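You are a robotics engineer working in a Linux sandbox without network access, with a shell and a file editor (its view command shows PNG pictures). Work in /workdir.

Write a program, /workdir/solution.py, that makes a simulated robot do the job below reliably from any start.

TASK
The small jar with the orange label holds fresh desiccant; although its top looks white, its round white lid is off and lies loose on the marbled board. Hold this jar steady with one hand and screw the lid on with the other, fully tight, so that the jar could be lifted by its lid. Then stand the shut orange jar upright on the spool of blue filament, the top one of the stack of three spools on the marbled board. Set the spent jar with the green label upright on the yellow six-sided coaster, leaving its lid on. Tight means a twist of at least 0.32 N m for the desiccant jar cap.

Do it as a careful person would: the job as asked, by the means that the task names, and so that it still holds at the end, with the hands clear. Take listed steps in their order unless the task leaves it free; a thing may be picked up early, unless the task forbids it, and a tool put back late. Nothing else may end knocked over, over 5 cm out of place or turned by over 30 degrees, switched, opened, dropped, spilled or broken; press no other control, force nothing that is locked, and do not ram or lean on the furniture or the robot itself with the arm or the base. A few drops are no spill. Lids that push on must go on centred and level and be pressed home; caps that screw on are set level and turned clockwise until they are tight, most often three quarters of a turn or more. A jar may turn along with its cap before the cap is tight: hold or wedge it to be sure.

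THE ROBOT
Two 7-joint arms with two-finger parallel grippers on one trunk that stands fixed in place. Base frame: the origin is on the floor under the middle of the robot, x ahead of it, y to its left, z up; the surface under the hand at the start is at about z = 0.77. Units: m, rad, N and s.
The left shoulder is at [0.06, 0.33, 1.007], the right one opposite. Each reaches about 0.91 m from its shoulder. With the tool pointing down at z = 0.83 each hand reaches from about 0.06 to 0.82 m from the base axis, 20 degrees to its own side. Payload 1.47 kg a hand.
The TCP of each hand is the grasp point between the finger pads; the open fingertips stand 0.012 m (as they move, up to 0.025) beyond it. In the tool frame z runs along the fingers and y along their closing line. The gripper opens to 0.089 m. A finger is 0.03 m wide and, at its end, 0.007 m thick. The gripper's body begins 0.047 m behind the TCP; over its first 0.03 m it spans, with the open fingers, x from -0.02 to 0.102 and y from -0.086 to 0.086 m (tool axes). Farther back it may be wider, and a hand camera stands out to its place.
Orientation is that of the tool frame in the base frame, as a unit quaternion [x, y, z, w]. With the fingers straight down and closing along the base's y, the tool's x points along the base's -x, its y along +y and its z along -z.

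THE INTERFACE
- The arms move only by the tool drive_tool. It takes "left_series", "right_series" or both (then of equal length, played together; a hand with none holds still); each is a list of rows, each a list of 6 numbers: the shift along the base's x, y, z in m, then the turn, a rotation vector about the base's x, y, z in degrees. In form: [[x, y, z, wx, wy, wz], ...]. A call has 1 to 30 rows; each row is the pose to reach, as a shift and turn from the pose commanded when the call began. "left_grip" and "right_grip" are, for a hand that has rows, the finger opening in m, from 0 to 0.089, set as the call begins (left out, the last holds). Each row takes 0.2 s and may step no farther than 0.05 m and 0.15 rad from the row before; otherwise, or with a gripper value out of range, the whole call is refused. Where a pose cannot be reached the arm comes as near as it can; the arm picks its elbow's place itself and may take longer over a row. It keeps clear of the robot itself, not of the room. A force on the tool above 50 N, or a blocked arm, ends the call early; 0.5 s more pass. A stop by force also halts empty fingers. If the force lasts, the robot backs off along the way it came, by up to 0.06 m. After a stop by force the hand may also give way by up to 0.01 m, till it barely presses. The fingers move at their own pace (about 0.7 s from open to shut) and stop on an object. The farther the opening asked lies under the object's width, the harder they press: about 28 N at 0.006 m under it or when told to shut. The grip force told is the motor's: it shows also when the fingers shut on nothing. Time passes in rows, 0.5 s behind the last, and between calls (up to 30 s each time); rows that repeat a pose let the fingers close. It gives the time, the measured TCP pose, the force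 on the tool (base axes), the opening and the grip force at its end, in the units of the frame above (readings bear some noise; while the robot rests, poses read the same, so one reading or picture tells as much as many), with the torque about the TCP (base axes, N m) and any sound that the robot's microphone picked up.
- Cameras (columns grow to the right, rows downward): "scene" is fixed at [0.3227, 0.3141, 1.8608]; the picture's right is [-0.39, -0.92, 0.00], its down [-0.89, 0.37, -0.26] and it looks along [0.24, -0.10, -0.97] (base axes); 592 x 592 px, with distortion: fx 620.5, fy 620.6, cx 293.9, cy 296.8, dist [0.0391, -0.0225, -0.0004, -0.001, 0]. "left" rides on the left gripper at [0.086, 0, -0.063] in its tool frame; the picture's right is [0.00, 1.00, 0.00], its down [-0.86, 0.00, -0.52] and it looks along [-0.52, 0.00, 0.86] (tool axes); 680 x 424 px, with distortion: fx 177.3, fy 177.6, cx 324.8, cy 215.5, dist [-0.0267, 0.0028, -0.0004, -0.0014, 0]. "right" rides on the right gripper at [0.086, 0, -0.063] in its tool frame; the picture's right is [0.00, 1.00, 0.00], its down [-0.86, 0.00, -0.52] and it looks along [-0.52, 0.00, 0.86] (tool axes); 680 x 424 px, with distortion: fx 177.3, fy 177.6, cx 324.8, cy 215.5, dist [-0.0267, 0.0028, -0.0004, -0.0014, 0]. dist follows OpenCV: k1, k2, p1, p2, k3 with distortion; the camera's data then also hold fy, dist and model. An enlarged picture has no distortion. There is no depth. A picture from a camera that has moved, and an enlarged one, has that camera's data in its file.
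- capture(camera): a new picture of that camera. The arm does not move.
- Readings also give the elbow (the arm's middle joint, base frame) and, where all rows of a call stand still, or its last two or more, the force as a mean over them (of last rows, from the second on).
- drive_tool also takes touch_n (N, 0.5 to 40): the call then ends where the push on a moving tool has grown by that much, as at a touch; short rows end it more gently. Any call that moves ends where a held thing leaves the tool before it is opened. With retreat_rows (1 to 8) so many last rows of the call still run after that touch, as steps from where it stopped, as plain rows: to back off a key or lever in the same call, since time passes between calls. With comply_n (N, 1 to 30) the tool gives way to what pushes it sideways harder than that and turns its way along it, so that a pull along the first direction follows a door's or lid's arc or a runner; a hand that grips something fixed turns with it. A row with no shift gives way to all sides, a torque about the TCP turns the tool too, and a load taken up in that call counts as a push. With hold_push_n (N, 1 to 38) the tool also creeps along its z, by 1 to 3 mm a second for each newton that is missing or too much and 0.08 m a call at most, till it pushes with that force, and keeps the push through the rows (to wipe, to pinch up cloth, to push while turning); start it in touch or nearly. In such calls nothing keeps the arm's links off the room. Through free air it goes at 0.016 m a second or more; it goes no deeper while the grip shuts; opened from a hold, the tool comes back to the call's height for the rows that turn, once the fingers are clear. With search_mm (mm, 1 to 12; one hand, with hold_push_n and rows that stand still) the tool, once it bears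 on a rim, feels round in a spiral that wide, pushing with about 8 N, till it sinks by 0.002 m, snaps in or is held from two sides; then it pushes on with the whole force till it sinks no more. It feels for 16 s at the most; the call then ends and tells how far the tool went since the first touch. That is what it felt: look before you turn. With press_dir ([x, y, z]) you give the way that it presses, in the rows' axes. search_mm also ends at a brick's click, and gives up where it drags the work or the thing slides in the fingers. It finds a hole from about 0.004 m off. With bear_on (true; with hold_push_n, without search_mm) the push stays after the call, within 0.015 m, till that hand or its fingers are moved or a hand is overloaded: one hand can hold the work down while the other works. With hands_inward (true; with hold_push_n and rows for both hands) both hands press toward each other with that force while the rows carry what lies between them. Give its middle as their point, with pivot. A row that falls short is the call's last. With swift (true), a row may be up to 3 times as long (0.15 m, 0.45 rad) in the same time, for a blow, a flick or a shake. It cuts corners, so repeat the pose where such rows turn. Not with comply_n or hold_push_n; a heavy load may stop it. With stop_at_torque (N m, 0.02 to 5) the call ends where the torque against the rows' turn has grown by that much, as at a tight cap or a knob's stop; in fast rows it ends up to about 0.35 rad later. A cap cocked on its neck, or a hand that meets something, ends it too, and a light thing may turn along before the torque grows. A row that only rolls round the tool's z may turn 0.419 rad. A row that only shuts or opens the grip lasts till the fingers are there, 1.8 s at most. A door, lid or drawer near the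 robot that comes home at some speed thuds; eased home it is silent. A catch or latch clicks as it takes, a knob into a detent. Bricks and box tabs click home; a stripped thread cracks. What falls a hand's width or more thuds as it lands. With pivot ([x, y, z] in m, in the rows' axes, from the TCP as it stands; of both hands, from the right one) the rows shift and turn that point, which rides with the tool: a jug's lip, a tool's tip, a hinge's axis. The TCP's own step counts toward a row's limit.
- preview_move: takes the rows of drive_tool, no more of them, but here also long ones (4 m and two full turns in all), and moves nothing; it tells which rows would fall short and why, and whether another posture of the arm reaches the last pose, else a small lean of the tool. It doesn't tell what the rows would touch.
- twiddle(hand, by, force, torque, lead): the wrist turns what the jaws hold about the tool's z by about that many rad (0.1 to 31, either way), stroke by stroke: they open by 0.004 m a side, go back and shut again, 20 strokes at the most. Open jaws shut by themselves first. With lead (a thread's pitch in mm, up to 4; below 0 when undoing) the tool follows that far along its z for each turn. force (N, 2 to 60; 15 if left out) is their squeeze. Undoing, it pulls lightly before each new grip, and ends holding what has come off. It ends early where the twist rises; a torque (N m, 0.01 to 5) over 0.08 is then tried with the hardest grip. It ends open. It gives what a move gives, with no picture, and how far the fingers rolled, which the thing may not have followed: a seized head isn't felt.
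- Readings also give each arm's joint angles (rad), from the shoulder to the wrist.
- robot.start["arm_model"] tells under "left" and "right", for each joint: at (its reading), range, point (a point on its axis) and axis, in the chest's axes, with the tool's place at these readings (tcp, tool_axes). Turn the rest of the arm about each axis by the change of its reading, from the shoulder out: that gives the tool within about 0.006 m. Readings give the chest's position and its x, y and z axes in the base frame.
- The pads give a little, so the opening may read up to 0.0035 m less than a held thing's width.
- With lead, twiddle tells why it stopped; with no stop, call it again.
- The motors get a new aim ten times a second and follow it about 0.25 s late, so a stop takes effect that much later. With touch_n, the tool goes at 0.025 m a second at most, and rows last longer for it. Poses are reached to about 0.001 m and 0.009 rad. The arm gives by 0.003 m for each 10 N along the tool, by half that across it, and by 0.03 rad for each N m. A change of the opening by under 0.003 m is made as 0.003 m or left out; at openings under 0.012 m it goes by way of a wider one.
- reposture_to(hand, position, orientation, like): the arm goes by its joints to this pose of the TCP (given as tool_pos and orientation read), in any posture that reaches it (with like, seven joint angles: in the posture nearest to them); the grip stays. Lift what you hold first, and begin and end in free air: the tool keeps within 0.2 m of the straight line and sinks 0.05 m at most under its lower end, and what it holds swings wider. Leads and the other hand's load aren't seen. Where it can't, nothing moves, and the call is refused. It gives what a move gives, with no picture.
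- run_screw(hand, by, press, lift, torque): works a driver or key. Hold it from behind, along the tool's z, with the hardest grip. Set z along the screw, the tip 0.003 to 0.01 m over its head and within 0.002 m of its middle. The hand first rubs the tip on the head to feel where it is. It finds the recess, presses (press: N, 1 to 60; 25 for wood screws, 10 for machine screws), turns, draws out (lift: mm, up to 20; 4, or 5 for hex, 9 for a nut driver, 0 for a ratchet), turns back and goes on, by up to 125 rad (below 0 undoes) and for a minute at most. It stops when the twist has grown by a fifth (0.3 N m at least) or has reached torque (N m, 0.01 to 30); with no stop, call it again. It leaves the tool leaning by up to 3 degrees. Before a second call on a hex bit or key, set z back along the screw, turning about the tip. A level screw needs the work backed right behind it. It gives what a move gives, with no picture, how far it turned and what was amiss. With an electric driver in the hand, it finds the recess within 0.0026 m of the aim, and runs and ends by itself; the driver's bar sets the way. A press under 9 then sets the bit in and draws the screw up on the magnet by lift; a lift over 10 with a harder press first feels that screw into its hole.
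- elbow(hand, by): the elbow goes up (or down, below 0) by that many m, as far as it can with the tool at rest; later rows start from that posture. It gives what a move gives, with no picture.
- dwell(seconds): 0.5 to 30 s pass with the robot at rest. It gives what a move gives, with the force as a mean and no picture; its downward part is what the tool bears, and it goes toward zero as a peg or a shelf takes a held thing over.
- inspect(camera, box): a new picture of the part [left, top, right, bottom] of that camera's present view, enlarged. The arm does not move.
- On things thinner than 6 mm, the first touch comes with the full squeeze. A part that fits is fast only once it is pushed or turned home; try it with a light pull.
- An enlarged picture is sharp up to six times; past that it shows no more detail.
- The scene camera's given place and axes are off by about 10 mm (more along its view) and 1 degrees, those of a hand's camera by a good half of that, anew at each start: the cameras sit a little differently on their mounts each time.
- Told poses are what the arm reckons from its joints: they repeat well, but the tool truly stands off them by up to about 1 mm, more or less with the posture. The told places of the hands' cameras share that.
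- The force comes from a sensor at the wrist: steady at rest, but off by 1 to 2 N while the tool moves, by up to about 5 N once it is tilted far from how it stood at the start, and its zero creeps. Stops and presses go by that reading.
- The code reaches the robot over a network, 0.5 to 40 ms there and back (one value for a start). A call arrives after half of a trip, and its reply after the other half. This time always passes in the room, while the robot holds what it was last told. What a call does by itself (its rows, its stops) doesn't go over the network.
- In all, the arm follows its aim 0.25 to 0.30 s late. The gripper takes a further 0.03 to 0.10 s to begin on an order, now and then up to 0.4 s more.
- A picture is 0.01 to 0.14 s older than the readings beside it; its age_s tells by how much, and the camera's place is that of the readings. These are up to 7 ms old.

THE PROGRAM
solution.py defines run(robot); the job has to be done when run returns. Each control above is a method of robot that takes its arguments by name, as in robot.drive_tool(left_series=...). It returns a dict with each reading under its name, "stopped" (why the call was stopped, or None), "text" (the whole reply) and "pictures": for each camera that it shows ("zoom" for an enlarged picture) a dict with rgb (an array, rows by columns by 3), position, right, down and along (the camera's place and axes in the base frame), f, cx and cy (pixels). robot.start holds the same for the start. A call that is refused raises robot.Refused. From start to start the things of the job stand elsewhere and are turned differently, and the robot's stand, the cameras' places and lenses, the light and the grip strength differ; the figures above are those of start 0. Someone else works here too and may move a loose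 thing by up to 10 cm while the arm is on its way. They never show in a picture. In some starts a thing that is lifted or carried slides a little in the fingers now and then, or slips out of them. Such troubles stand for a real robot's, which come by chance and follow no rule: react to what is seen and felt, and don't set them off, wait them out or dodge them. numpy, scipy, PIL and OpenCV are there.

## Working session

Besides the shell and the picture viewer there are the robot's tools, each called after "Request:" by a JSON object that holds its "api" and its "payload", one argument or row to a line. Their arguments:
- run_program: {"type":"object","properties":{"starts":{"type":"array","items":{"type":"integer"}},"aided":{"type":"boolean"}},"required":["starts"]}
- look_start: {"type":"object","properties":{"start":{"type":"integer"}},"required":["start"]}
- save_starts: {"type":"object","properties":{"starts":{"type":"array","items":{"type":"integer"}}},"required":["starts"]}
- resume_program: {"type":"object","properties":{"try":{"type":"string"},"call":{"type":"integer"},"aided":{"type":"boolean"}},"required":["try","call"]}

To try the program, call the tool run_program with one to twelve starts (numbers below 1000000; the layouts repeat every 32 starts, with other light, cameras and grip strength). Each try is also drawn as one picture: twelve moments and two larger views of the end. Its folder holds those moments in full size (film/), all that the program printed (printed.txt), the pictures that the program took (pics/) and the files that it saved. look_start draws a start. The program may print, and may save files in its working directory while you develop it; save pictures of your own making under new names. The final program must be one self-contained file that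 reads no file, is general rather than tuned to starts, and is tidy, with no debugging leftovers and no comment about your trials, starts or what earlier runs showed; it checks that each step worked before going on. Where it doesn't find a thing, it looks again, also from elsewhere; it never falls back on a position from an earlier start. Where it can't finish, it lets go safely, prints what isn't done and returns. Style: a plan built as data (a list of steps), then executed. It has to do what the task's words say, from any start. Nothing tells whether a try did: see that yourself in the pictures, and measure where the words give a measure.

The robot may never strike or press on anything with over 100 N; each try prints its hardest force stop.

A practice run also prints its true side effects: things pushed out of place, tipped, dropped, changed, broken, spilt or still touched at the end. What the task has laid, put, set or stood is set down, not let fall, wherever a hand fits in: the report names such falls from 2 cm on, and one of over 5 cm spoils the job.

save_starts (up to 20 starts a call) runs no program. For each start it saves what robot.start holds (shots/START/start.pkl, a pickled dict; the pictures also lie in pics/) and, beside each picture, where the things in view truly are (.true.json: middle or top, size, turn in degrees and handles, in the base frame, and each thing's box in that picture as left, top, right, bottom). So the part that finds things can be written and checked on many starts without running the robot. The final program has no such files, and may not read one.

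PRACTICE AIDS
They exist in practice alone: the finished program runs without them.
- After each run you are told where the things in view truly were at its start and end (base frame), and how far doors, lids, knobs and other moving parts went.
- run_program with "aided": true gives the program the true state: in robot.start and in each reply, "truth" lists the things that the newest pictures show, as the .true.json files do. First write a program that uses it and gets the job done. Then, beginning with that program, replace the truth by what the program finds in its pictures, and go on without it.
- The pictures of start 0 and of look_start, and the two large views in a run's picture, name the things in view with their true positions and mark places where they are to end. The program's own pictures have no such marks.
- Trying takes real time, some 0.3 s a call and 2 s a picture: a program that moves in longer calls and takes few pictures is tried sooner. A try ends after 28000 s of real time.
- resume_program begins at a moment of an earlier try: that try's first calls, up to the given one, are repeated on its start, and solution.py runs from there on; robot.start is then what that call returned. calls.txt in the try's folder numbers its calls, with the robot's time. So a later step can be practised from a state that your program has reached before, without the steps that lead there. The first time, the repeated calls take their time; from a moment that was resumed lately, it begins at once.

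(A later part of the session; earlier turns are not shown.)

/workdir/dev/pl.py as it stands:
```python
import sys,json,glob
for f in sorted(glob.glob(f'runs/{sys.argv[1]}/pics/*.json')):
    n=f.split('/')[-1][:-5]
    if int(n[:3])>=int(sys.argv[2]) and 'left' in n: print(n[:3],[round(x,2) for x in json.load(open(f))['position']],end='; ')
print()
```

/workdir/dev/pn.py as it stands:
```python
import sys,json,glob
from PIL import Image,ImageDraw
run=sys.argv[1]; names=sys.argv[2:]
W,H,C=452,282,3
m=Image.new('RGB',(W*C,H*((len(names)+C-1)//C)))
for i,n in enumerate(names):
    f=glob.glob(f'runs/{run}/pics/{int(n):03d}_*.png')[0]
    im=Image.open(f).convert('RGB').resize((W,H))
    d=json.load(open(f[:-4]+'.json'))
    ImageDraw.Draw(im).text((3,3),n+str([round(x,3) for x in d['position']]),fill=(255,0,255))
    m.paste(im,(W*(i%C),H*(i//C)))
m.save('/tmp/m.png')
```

```bash
cd /workdir && ls runs/041_start93 runs/041_start93/film && tail -n 90 runs/041_start93/calls.txt | cut -c1-220
```

```text
runs/041_start93:
calls.txt
film
film.png
pics
printed.txt
solution.py

runs/041_start93/film:
00_0s.png
01_19s.png
02_52s.png
03_70s.png
04_88s.png
05_112s.png
06_135s.png
07_183s.png
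08_215s.png
09_253s.png
10_320s.png
11_364s.png
191 274.7 s drive_tool
192 274.7 s capture
193 274.8 s inspect
194 274.8 s preview_move
195 276.2 s drive_tool
196 276.2 s capture
197 280.0 s drive_tool
198 281.1 s drive_tool
199 281.1 s capture
200 282.9 s drive_tool
201 282.9 s capture
202 283.0 s preview_move
203 284.5 s drive_tool
204 284.6 s capture
205 287.4 s drive_tool
206 287.4 s capture
207 288.4 s drive_tool
208 290.2 s drive_tool
209 290.2 s capture
210 290.2 s preview_move
211 290.2 s preview_move
212 291.6 s drive_tool
213 291.6 s capture
214 291.6 s inspect
215 291.7 s preview_move
216 293.7 s drive_tool
217 293.7 s capture
218 297.4 s drive_tool
219 298.6 s drive_tool
220 298.6 s capture
221 300.4 s drive_tool
222 300.4 s capture
223 302.3 s drive_tool
224 302.3 s capture
225 304.3 s drive_tool
226 304.3 s capture
227 306.6 s drive_tool
228 306.7 s capture
229 308.6 s drive_tool
230 308.6 s capture
231 308.7 s capture
232 311.6 s drive_tool
233 311.6 s capture
234 312.6 s drive_tool
235 314.4 s drive_tool
236 314.4 s capture
237 316.1 s drive_tool
238 316.1 s preview_move
239 316.1 s preview_move
240 318.9 s drive_tool
241 318.9 s capture
242 318.9 s inspect
243 319.0 s preview_move
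244 320.4 s drive_tool
245 320.4 s capture
246 324.0 s drive_tool
247 325.1 s drive_tool
248 325.1 s capture
249 326.9 s drive_tool
250 326.9 s capture
251 327.0 s preview_move
252 328.3 s drive_tool
253 328.3 s capture
254 328.4 s capture
255 329.8 s drive_tool
256 329.8 s capture
257 329.8 s capture
258 332.5 s drive_tool
259 332.5 s capture
260 333.5 s drive_tool
261 335.2 s drive_tool
262 335.3 s preview_move
263 336.6 s drive_tool
264 336.6 s capture
265 336.7 s inspect
266 338.2 s drive_tool
267 338.2 s preview_move
268 340.8 s drive_tool
269 340.8 s capture
270 344.0 s drive_tool
271 344.0 s capture
272 347.1 s drive_tool
273 347.1 s capture
274 349.5 s drive_tool
275 349.5 s capture
276 353.2 s drive_tool
277 353.2 s capture
278 355.6 s drive_tool
279 355.6 s capture
280 364.5 s drive_tool
```

```bash
cd /workdir && python3 - <<'E'
import glob
from PIL import Image, ImageDraw
m=Image.new('RGB',(4*450,3*450))
for i,s in enumerate(range(84,96)):
    f=sorted(glob.glob(f'runs/041_start{s}/film/*.png'))[-1]
    im=Image.open(f).convert('RGB'); sz=im.size
    im.thumbnail((450,450))
    ImageDraw.Draw(im).text((4,4),str(s),fill=(255,0,255))
    m.paste(im,(450*(i%4),450*(i//4)))
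print(sz)
m.save('/tmp/end041.png')
E
for s in 93 94; do echo == $s; python3 dev/pl.py 041_start$s 40; done; echo == 89;  python3 dev/pl.py 041_start89 0; cmp runs/041_start93/solution.py solution.py && echo same
```

```text
(640, 400)
== 93
040 [0.38, 0.33, 0.96]; 041 [0.38, 0.33, 0.96]; 048 [0.32, 0.39, 0.93]; 054 [0.38, 0.33, 0.96]; 059 [0.38, 0.44, 1.01]; 064 [0.38, 0.44, 1.01]; 068 [0.38, 0.44, 1.01]; 117 [0.38, 0.33, 0.96]; 122 [0.38, 0.33, 0.96]; 126 [0.34, 0.42, 0.89]; 130 [0.34, 0.43, 0.82]; 132 [0.34, 0.43, 0.86]; 134 [0.41, 0.4, 0.88]; 142 [0.31, 0.45, 1.08]; 144 [0.46, 0.58, 1.1]; 147 [0.56, 0.41, 1.1]; 149 [0.75, 0.43, 1.25]; 151 [0.43, 0.4, 1.05]; 153 [0.37, 0.29, 1.09]; 159 [0.36, 0.3, 0.83]; 162 [0.36, 0.3, 0.89]; 165 [0.5, 0.23, 0.99]; 167 [0.5, 0.23, 0.93]; 174 [0.31, 0.45, 1.08]; 177 [0.46, 0.58, 1.1]; 179 [0.57, 0.41, 1.1]; 181 [0.75, 0.43, 1.25]; 183 [0.43, 0.4, 1.05]; 186 [0.37, 0.29, 1.09]; 190 [0.5, 0.24, 0.96]; 194 [0.47, 0.34, 0.89]; 198 [0.46, 0.34, 0.82]; 200 [0.47, 0.34, 0.86]; 207 [0.31, 0.45, 1.08]; 210 [0.46, 0.58, 1.1]; 212 [0.57, 0.41, 1.1]; 214 [0.75, 0.43, 1.25]; 216 [0.43, 0.4, 1.05]; 218 [0.37, 0.29, 1.09]; 223 [0.53, 0.34, 0.96]; 227 [0.5, 0.42, 0.96]; 230 [0.5, 0.42, 0.89]; 232 [0.5, 0.42, 0.93]; 235 [0.44, 0.37, 0.92]; 238 [0.44, 0.37, 0.89]; 241 [0.44, 0.37, 0.95]; 245 [0.47, 0.29, 0.96]; 249 [0.43, 0.39, 0.89]; 252 [0.43, 0.39, 0.82]; 254 [0.43, 0.39, 0.86]; 256 [0.44, 0.42, 0.88]; 259 [0.54, 0.43, 0.9]; 261 [0.54, 0.43, 1.06]; 263 [0.69, 0.4, 1.06]; 264 [0.69, 0.4, 1.06]; 266 [0.68, 0.41, 1.02]; 269 [0.68, 0.41, 1.09]; 274 [0.5, 0.42, 0.96]; 279 [0.47, 0.5, 0.95]; 282 [0.47, 0.5, 0.88]; 284 [0.47, 0.5, 0.92]; 287 [0.47, 0.57, 0.92]; 288 [0.47, 0.57, 0.92]; 290 [0.45, 0.63, 0.93]; 291 [0.45, 0.63, 0.93]; 293 [0.45, 0.63, 0.89];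 298 [0.48, 0.55, 0.96]; 304 [0.31, 0.45, 1.08]; 306 [0.46, 0.58, 1.1]; 308 [0.56, 0.42, 1.1]; 310 [0.75, 0.43, 1.25]; 312 [0.43, 0.4, 1.05]; 314 [0.37, 0.29, 1.09]; 
== 94
040 [0.4, 0.45, 0.89]; 043 [0.4, 0.45, 0.96]; 047 [0.34, 0.25, 0.96]; 052 [0.31, 0.33, 0.96]; 058 [0.31, 0.33, 0.87]; 060 [0.31, 0.33, 0.89]; 063 [0.37, 0.37, 0.96]; 064 [0.37, 0.37, 0.96]; 073 [0.34, 0.45, 0.93]; 079 [0.37, 0.37, 0.96]; 083 [0.37, 0.48, 1.01]; 088 [0.37, 0.48, 1.01]; 092 [0.37, 0.48, 1.01]; 142 [0.37, 0.37, 0.96]; 147 [0.37, 0.37, 0.96]; 151 [0.37, 0.48, 0.89]; 155 [0.37, 0.48, 0.82]; 157 [0.37, 0.48, 0.86]; 165 [0.31, 0.45, 1.08]; 167 [0.46, 0.57, 1.1]; 169 [0.57, 0.41, 1.1]; 172 [0.75, 0.43, 1.25]; 174 [0.43, 0.4, 1.05]; 176 [0.37, 0.3, 1.09]; 181 [0.44, 0.39, 0.96]; 185 [0.4, 0.46, 0.96]; 188 [0.4, 0.47, 0.88]; 190 [0.4, 0.47, 0.92]; 198 [0.31, 0.45, 1.08]; 200 [0.46, 0.58, 1.1]; 203 [0.56, 0.41, 1.1]; 205 [0.75, 0.43, 1.25]; 207 [0.43, 0.4, 1.05]; 209 [0.37, 0.29, 1.09]; 214 [0.44, 0.39, 0.96]; 218 [0.4, 0.46, 0.95]; 221 [0.4, 0.47, 0.89]; 223 [0.4, 0.47, 0.93]; 226 [0.35, 0.42, 0.92]; 229 [0.35, 0.42, 0.88]; 232 [0.35, 0.42, 0.95]; 236 [0.39, 0.35, 0.96]; 240 [0.35, 0.45, 0.89]; 243 [0.35, 0.45, 0.82]; 245 [0.35, 0.45, 0.86]; 248 [0.49, 0.46, 0.9]; 250 [0.49, 0.46, 1.06]; 252 [0.63, 0.45, 1.06]; 253 [0.63, 0.45, 1.06]; 255 [0.63, 0.45, 1.02]; 258 [0.63, 0.45, 1.09]; 264 [0.45, 0.47, 0.96]; 268 [0.42, 0.55, 0.95]; 271 [0.42, 0.55, 0.89]; 273 [0.42, 0.55, 0.93]; 276 [0.51, 0.37, 0.92]; 277 [0.51, 0.37, 0.92]; 279 [0.49, 0.43, 0.93]; 280 [0.49, 0.43, 0.93]; 282 [0.49, 0.43, 0.89]; 288 [0.52, 0.35, 0.96]; 293 [0.31, 0.45, 1.08]; 295 [0.46, 0.58, 1.1]; 297 [0.56, 0.41, 1.1]; 300 [0.75, 0.43, 1.25]; 302 [0.43, 0.4, 1.05]; 304 [0.37, 0.3, 1.09]; 
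== 89
000 [0.31, 0.49, 1.31]; 007 [0.31, 0.45, 1.07]; 009 [0.46, 0.58, 1.09]; 012 [0.56, 0.42, 1.09]; 014 [0.75, 0.43, 1.25]; 017 [0.43, 0.4, 1.04]; 019 [0.37, 0.3, 1.08]; 024 [0.35, 0.36, 0.96]; 028 [0.32, 0.44, 0.95]; 032 [0.32, 0.44, 0.88]; 034 [0.32, 0.44, 0.92]; 037 [0.38, 0.41, 0.92]; 050 [0.31, 0.45, 1.08]; 052 [0.46, 0.58, 1.1]; 055 [0.56, 0.42, 1.1]; 057 [0.75, 0.43, 1.25]; 060 [0.43, 0.4, 1.05]; 062 [0.37, 0.3, 1.09]; 067 [0.35, 0.36, 0.96]; 071 [0.32, 0.44, 0.96]; 075 [0.32, 0.44, 0.88]; 077 [0.32, 0.44, 0.92]; 080 [0.38, 0.41, 0.92]; 083 [0.38, 0.41, 0.88]; 086 [0.38, 0.41, 0.95]; 090 [0.39, 0.2, 0.96]; 095 [0.36, 0.28, 0.95]; 101 [0.36, 0.28, 0.87]; 103 [0.36, 0.28, 0.89]; 106 [0.41, 0.33, 0.96]; 107 [0.41, 0.33, 0.96]; 114 [0.38, 0.41, 0.93]; 120 [0.41, 0.33, 0.96]; 124 [0.41, 0.44, 1.01]; 129 [0.41, 0.44, 1.01]; 132 [0.41, 0.44, 1.01]; 176 [0.41, 0.33, 0.96]; 181 [0.41, 0.33, 0.96]; 185 [0.43, 0.44, 0.89]; 189 [0.43, 0.44, 0.82]; 191 [0.43, 0.44, 0.86]; 193 [0.45, 0.43, 0.88]; 195 [0.54, 0.44, 0.9]; 197 [0.54, 0.44, 1.06]; 200 [0.68, 0.41, 1.06]; 201 [0.68, 0.41, 1.06]; 203 [0.68, 0.41, 1.03]; 206 [0.68, 0.41, 1.09]; 211 [0.5, 0.42, 0.96]; 216 [0.47, 0.5, 0.95]; 219 [0.47, 0.5, 0.88]; 221 [0.47, 0.5, 0.92]; 224 [0.61, 0.5, 0.93]; 234 [0.31, 0.45, 1.08]; 236 [0.46, 0.58, 1.1]; 239 [0.56, 0.42, 1.1]; 241 [0.75, 0.43, 1.25]; 243 [0.43, 0.4, 1.05]; 245 [0.37, 0.3, 1.09]; 250 [0.5, 0.42, 0.96]; 254 [0.47, 0.5, 0.95]; 257 [0.47, 0.5, 0.88]; 259 [0.47, 0.5, 0.92]; 262 [0.62, 0.51, 0.92]; 263 [0.62, 0.51, 0.92]; 265 [0.62, 0.58, 0.92]; 266 [0.62, 0.58, 0.92]; 269 [0.62, 0.58, 0.89]; 274 [0.62, 0.49, 0.96]; 279 [0.31, 0.45, 1.08]; 281 [0.46, 0.58, 1.1]; 284 [0.56, 0.42, 1.1]; 286 [0.75, 0.43, 1.25]; 288 [0.43, 0.4, 1.05]; 290 [0.37, 0.3, 1.09]; 
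same
```

View /tmp/end041.png

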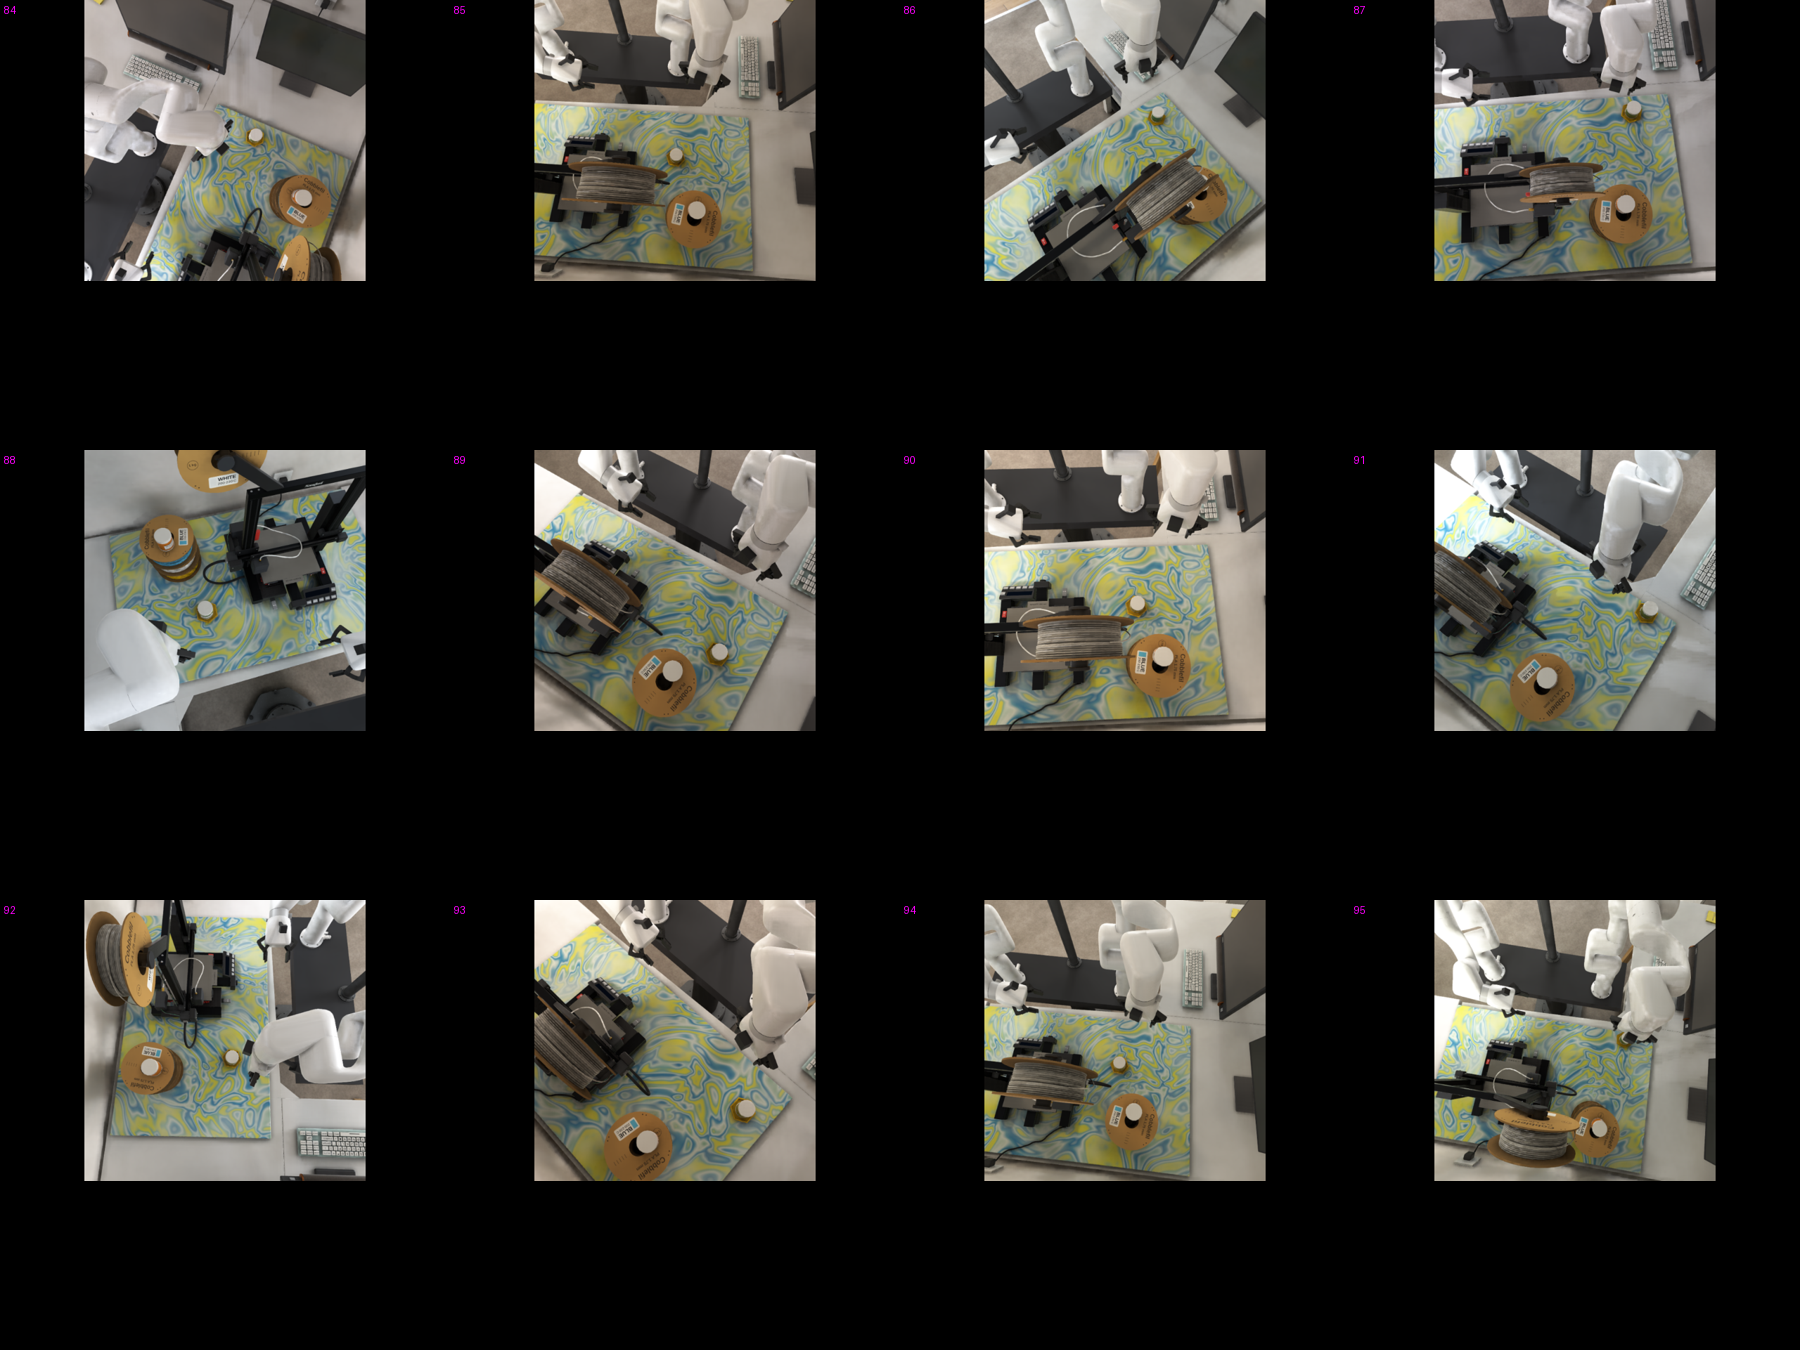

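```bash
cd /workdir && python3 dev/pn.py 041_start93 132 134 142 153 159 162 165 167 190 200 218 223 && cp /tmp/m.png /tmp/m93.png; python3 dev/pn.py 041_start94 155 157 176 181 185 190 209 214 223 && cp /tmp/m.png /tmp/m94.png;  python3 dev/pn.py 041_start89 34 37 67 221 224 250 262 265 274 && cp /tmp/m.png /tmp/m89.png; python3 dev/pl.py 041_start87 0; ls runs/041_start93/pics | sed -n '1,400p' | tr '\n' ' ' | cut -c1-3000
```

```text
000 [0.32, 0.49, 1.25]; 007 [0.31, 0.45, 1.07]; 009 [0.46, 0.58, 1.09]; 012 [0.56, 0.41, 1.09]; 014 [0.75, 0.43, 1.25]; 017 [0.43, 0.4, 1.04]; 019 [0.37, 0.29, 1.08]; 024 [0.34, 0.41, 0.96]; 028 [0.31, 0.49, 0.95]; 032 [0.31, 0.49, 0.88]; 041 [0.31, 0.45, 1.08]; 044 [0.46, 0.58, 1.1]; 046 [0.56, 0.42, 1.1]; 049 [0.75, 0.43, 1.25]; 051 [0.43, 0.4, 1.05]; 054 [0.37, 0.29, 1.09]; 059 [0.34, 0.41, 0.96]; 063 [0.31, 0.49, 0.95]; 067 [0.31, 0.49, 0.89]; 069 [0.31, 0.49, 0.92]; 072 [0.4, 0.45, 0.92]; 075 [0.4, 0.45, 0.89]; 078 [0.4, 0.45, 0.95]; 082 [0.39, 0.25, 0.96]; 087 [0.36, 0.33, 0.95]; 093 [0.36, 0.33, 0.87]; 095 [0.36, 0.33, 0.89]; 099 [0.43, 0.37, 0.96]; 100 [0.43, 0.37, 0.96]; 107 [0.4, 0.45, 0.93]; 112 [0.43, 0.37, 0.96]; 117 [0.43, 0.48, 1.01]; 121 [0.43, 0.48, 1.01]; 125 [0.43, 0.48, 1.01]; 169 [0.43, 0.37, 0.96]; 174 [0.43, 0.37, 0.96]; 178 [0.53, 0.41, 0.89]; 182 [0.53, 0.41, 0.82]; 184 [0.53, 0.41, 0.86]; 192 [0.31, 0.45, 1.08]; 194 [0.46, 0.58, 1.1]; 196 [0.56, 0.42, 1.1]; 198 [0.75, 0.43, 1.25]; 201 [0.43, 0.4, 1.05]; 203 [0.37, 0.3, 1.09]; 208 [0.43, 0.37, 0.96]; 212 [0.53, 0.41, 0.89]; 215 [0.53, 0.41, 0.82]; 217 [0.53, 0.41, 0.86]; 219 [0.57, 0.52, 0.88]; 222 [0.54, 0.47, 0.9]; 224 [0.54, 0.47, 1.06]; 226 [0.68, 0.45, 1.06]; 227 [0.68, 0.45, 1.06]; 229 [0.68, 0.45, 1.02]; 232 [0.68, 0.45, 1.09]; 238 [0.5, 0.47, 0.96]; 242 [0.47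, 0.55, 0.95]; 245 [0.47, 0.55, 0.89]; 247 [0.47, 0.55, 0.93]; 250 [0.38, 0.56, 0.92]; 251 [0.38, 0.56, 0.92]; 253 [0.36, 0.62, 0.92]; 254 [0.36, 0.62, 0.92]; 256 [0.36, 0.62, 0.89]; 262 [0.39, 0.54, 0.96]; 267 [0.31, 0.45, 1.08]; 269 [0.46, 0.58, 1.1]; 271 [0.56, 0.42, 1.1]; 274 [0.75, 0.43, 1.25]; 276 [0.43, 0.4, 1.05]; 278 [0.37, 0.3, 1.09]; 
000_left.json 000_left.png 000_right.json 000_right.png 000_scene.json 000_scene.png 007_left.json 007_left.png 009_left.json 009_left.png 012_left.json 012_left.png 014_left.json 014_left.png 017_left.json 017_left.png 019_left.json 019_left.png 024_left.json 024_left.png 025_zoom.json 025_zoom.png 028_left.json 028_left.png 035_left.json 035_left.png 037_left.json 037_left.png 040_left.json 040_left.png 041_left.json 041_left.png 042_zoom.json 042_zoom.png 048_left.json 048_left.png 054_left.json 054_left.png 055_zoom.json 055_zoom.png 059_left.json 059_left.png 064_left.json 064_left.png 068_left.json 068_left.png 117_left.json 117_left.png 118_zoom.json 118_zoom.png 122_left.json 122_left.png 123_zoom.json 123_zoom.png 126_left.json 126_left.png 130_left.json 130_left.png 132_left.json 132_left.png 134_left.json 134_left.png 142_left.json 142_left.png 144_left.json 144_left.png 147_left.json 147_left.png 149_left.json 149_left.png 151_left.json 151_left.png 153_left.json 153_left.png 159_left.json 159_left.png 162_left.json 162_left.png 165_left.json 165_left.png 167_left.json 167_left.png 174_left.json 174_left.png 177_left.json 177_left.png 179_left.json 179_left.png 181_left.json 181_left.png 183_left.json 183_left.png 186_left.json 186_left.png 190_left.json 190_left.png 191_zoom.json 191_zoom.png 194_left.json 194_left.png 198_left.json 198_left.png 200_left.json 200_left.png 207_left.json 207_left.png 210_left.json 210_left.png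 212_left.json 212_left.png 214_left.json 214_left.png 216_left.json 216_left.png 218_left.json 218_left.png 223_left.json 223_left.png 224_zoom.json 224_zoom.png 227_left.json 227_left.png 230_left.json 230_left.png 232_left.json 232_left.png 235_left.json 235_left.png 238_left.json 238_left.png 241_left.json 241_left.png 245_left.json 245_left.png 246_zoom.json 246_zoom.png 249_left.json 249_left.png 252_left.json 252_left.png 254_left.json 254_left.png 256_left.json 256_left.png 259_left.json 259_left.png 261_left.json 261_left.png 263_left.json 263_left.png 264_left.json 264_left.png 266_left.json 266_left.png 269_left.json 269_left.png 274_left.json 274_left.png 275_zoom.json 275_zoom.png 279_left.json 279_left.png 282_left.json 282_left.png 284_left.json 284_left.png 287_left.json 287_left.png 288_left.json 288_left.png 290_left.json 290_left.png 291_left.json 291_left.png 293_left.json 293_left.png 298_left.json 298_left.png 299_zoom.json 299_zoom.png 304_left.json 304_left.png 306_left.json 306_left.png 308_left.json 308_left.png 310_left.json 310_left.png 312_left.json 312_left.png 314_left.json 314_left.png 
```

View /tmp/m93.png

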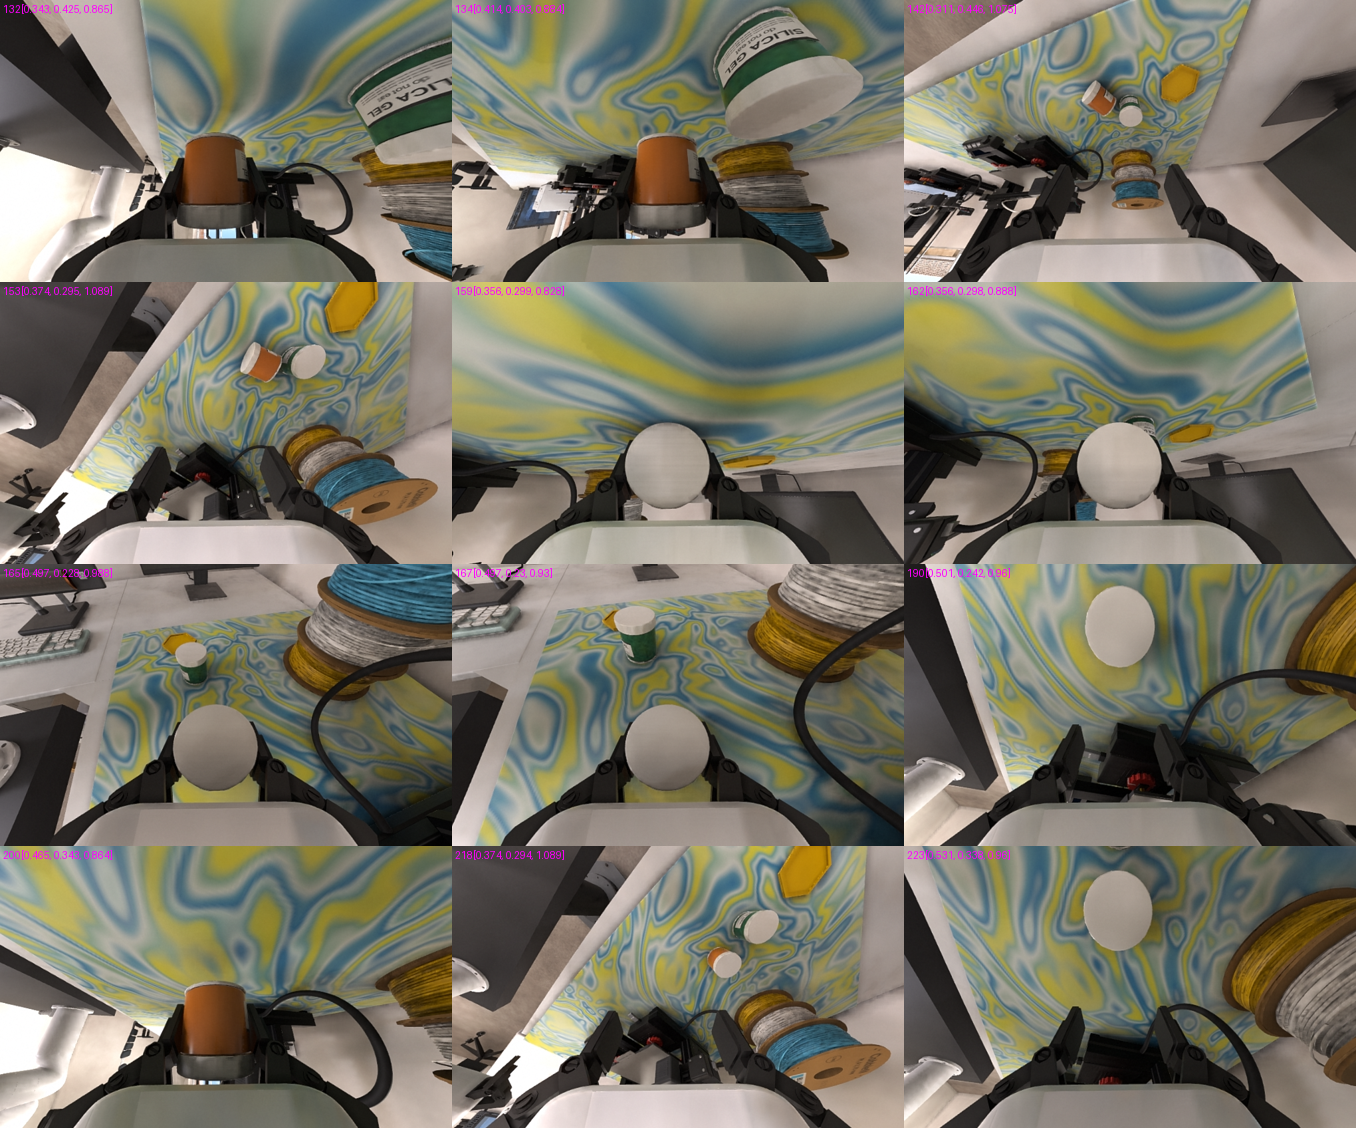

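View /tmp/m94.png

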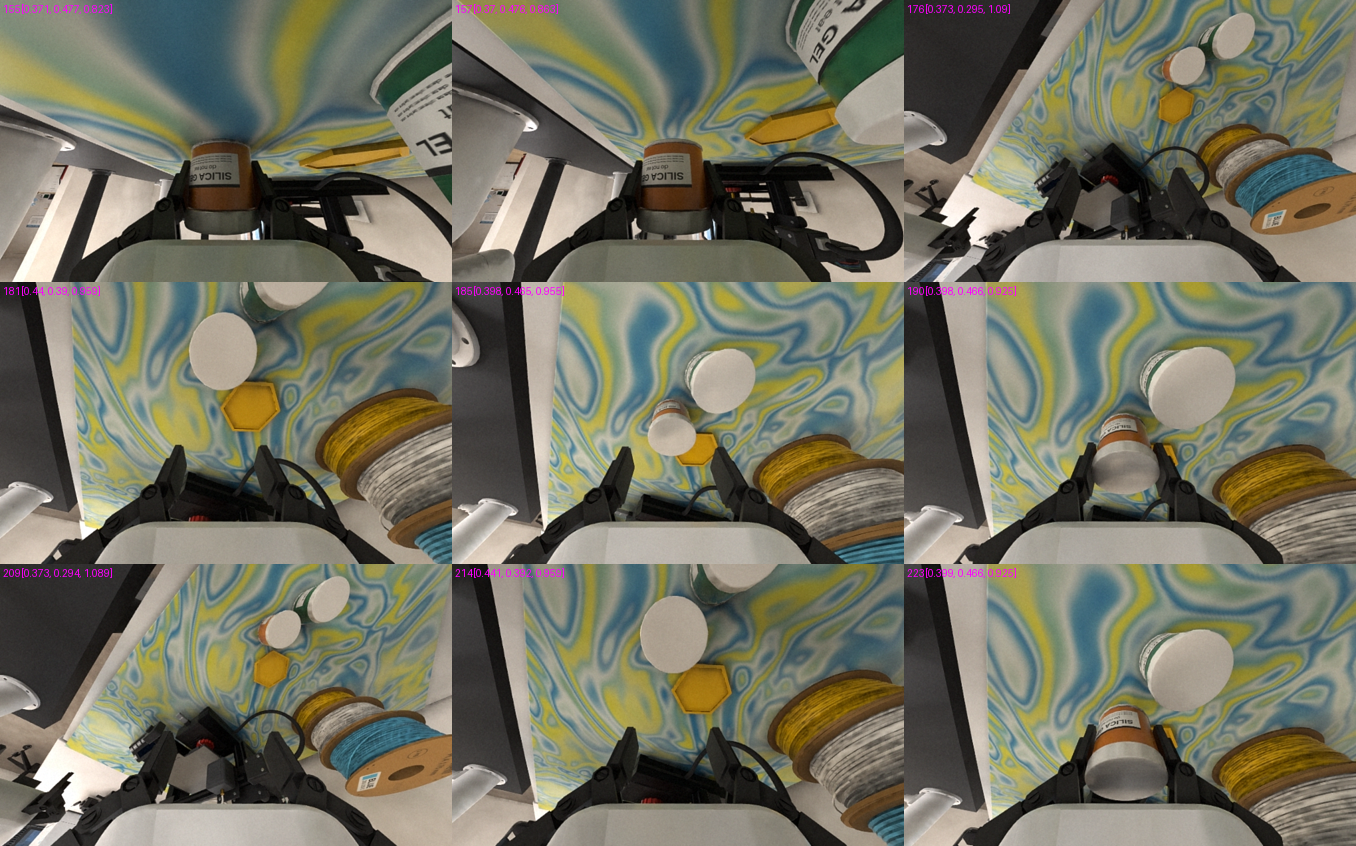

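View /tmp/m89.png

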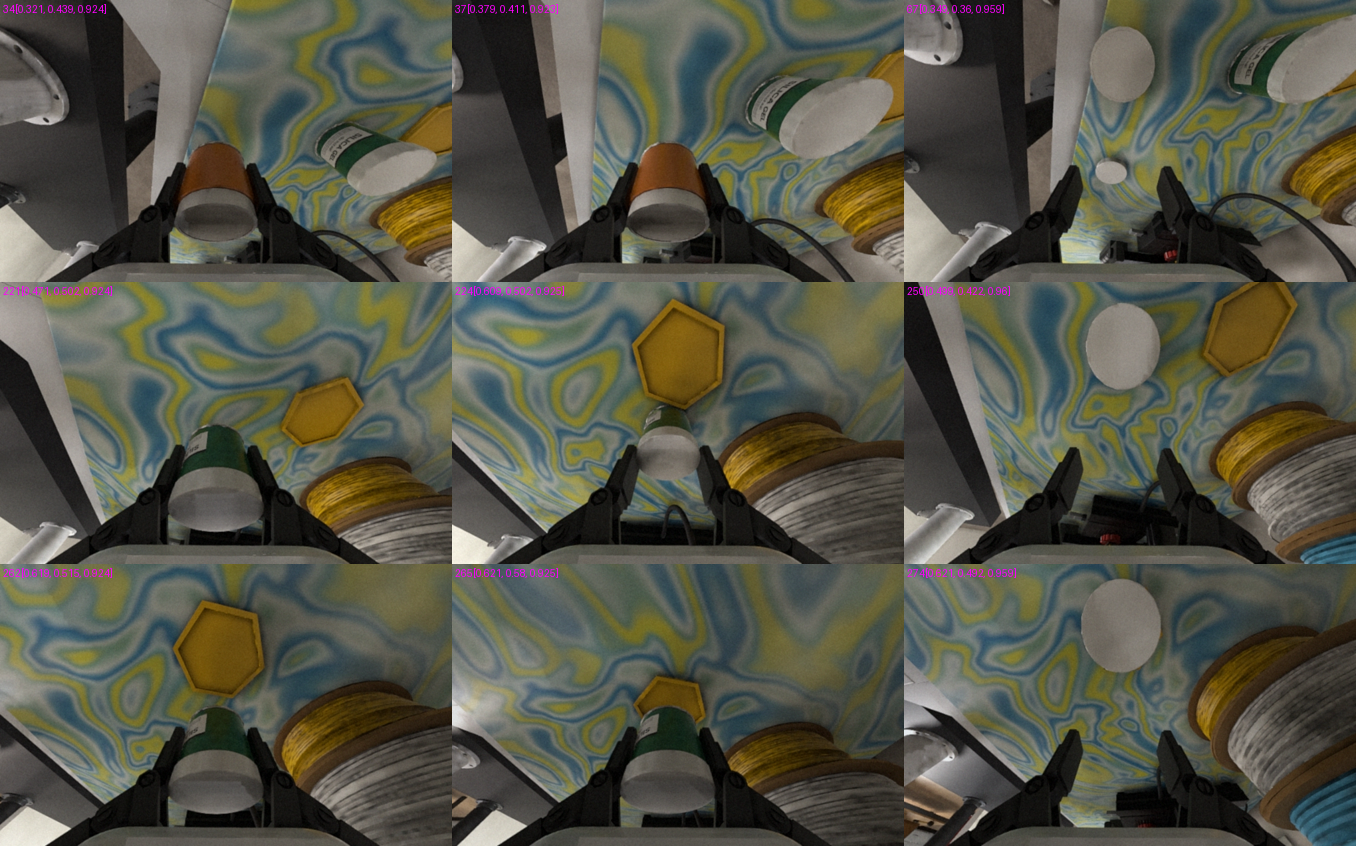

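```bash
cd /workdir && grep -n "^def \|^class \|^    def " solution.py | sed -n '1,200p' | cut -c1-130 | tail -n 90; wc -l src/*.py
```

```text
405:    def search(self, views, face, guesses, foot=0.0, number=1):
411:    def survey(self, far_views, views):
428:    def find_standing_jars(self, views, places):
444:    def find_lying_jars(self, views):
451:    def hide(self, views, names):
456:    def beside(self, places, names):
462:    def keep(self, name, found, needed=SURE):
468:    def __getitem__(self, name):
473:    def posts(self, without=()):
480:def room(parts, posts):
493:def blend(a, b, part):
498:def shifted(pose, by):
502:class Hand:
505:    def __init__(self, rig, side, roll, least_heading):
508:    def read(self, name):
512:    def width(self):
516:    def gripping(self):
521:    def place(self):
525:    def rotation(self):
529:    def pose(self):
534:    def wound(self, heading):
538:    def attitude(self, pose):
541:    def parts(self, pose, opening):
553:    def screens(self):
562:    def rows(self, poses):
566:    def drive(self, rows, opening=None, **options):
577:    def go(self, pose, step=0.04, opening=None, **options):
592:    def rise(self, height, step=0.04, opening=None):
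598:    def settle(self, pose):
605:    def feel(self, pose):
609:    def creep(self, pose):
614:    def press(self, force):
618:    def weigh(self):
623:    def grip(self, opening):
626:    def reaches(self, *poses):
632:    def reposture(self, pose, joints):
640:class Rig:
643:    def __init__(self, robot):
650:    def view(self, picture, screens):
656:    def snap(self, around=None):
671:def at(x, y, height, heading, lean=0.0):
710:class Job:
713:    def __init__(self, robot):
723:    def held(self):
729:    def survey(self):
755:    def look(self, name, enlarged=False):
764:    def sight(self, name, slack=0.004):
780:    def measure(self, name, liked):
795:    def over(place, heading):
801:    def room_for(self, poses, opening, without=(), hand=None, load=None):
808:    def best_heading(self, poses_for, opening, without, headings=HEADINGS, liked=-70):
818:    def travel(self, goal, opening=OPEN):
851:    def hover(self, name, pose_for, opening=OPEN, slack=0.004):
862:    def check_load(self):
871:    def take(self, name, depth, lift):
882:    def take_jar(self, name, lean=0.0, headings=HEADINGS):
896:    def set_down(self, pose):
904:    def let_go(self, foot):
911:    def landing(self, place, ahead=0.0):
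919:    def put_back(self):
928:    def recover(self):
941:    def back_off(self):
957:    def fallen(self):
960:    def best_grip(self, name):
971:    def stand_up(self):
994:    def holding_pose(place, heading, back=0.006):
997:    def screwing_pose(self, place, heading):
1002:    def leaning_room(self, place):
1007:    def work_room(self, place):
1018:    def jar_has_room(self):
1028:    def move_jar_to_work_place(self):
1044:    def set_lid(self):
1058:    def take_lid(self):
1078:    def retake_lid(self):
1089:    def lay_lid(self):
1113:    def lid_height(self):
1122:    def hold_jar(self, heading):
1142:    def check_jar_stayed(self):
1146:    def moments(self):
1152:    def turn_lid(self, angle, rate, **options):
1160:    def stroke(self, first, last, twists):
1179:    def is_tight(twists):
1183:    def screw_lid(self):
1201:    def orange_is_on_spool(self):
1205:    def stand_on_spool(self):
1222:    def green_is_on_coaster(self):
1227:    def set_on_coaster(self):
1244:    def check_result(self):
1268:def next_step(job, tries):
1283:def run(robot):
  311 src/a_vision.py
  172 src/b_scene.py
  182 src/c_arm.py
  631 src/d_job.py
 1296 total
```

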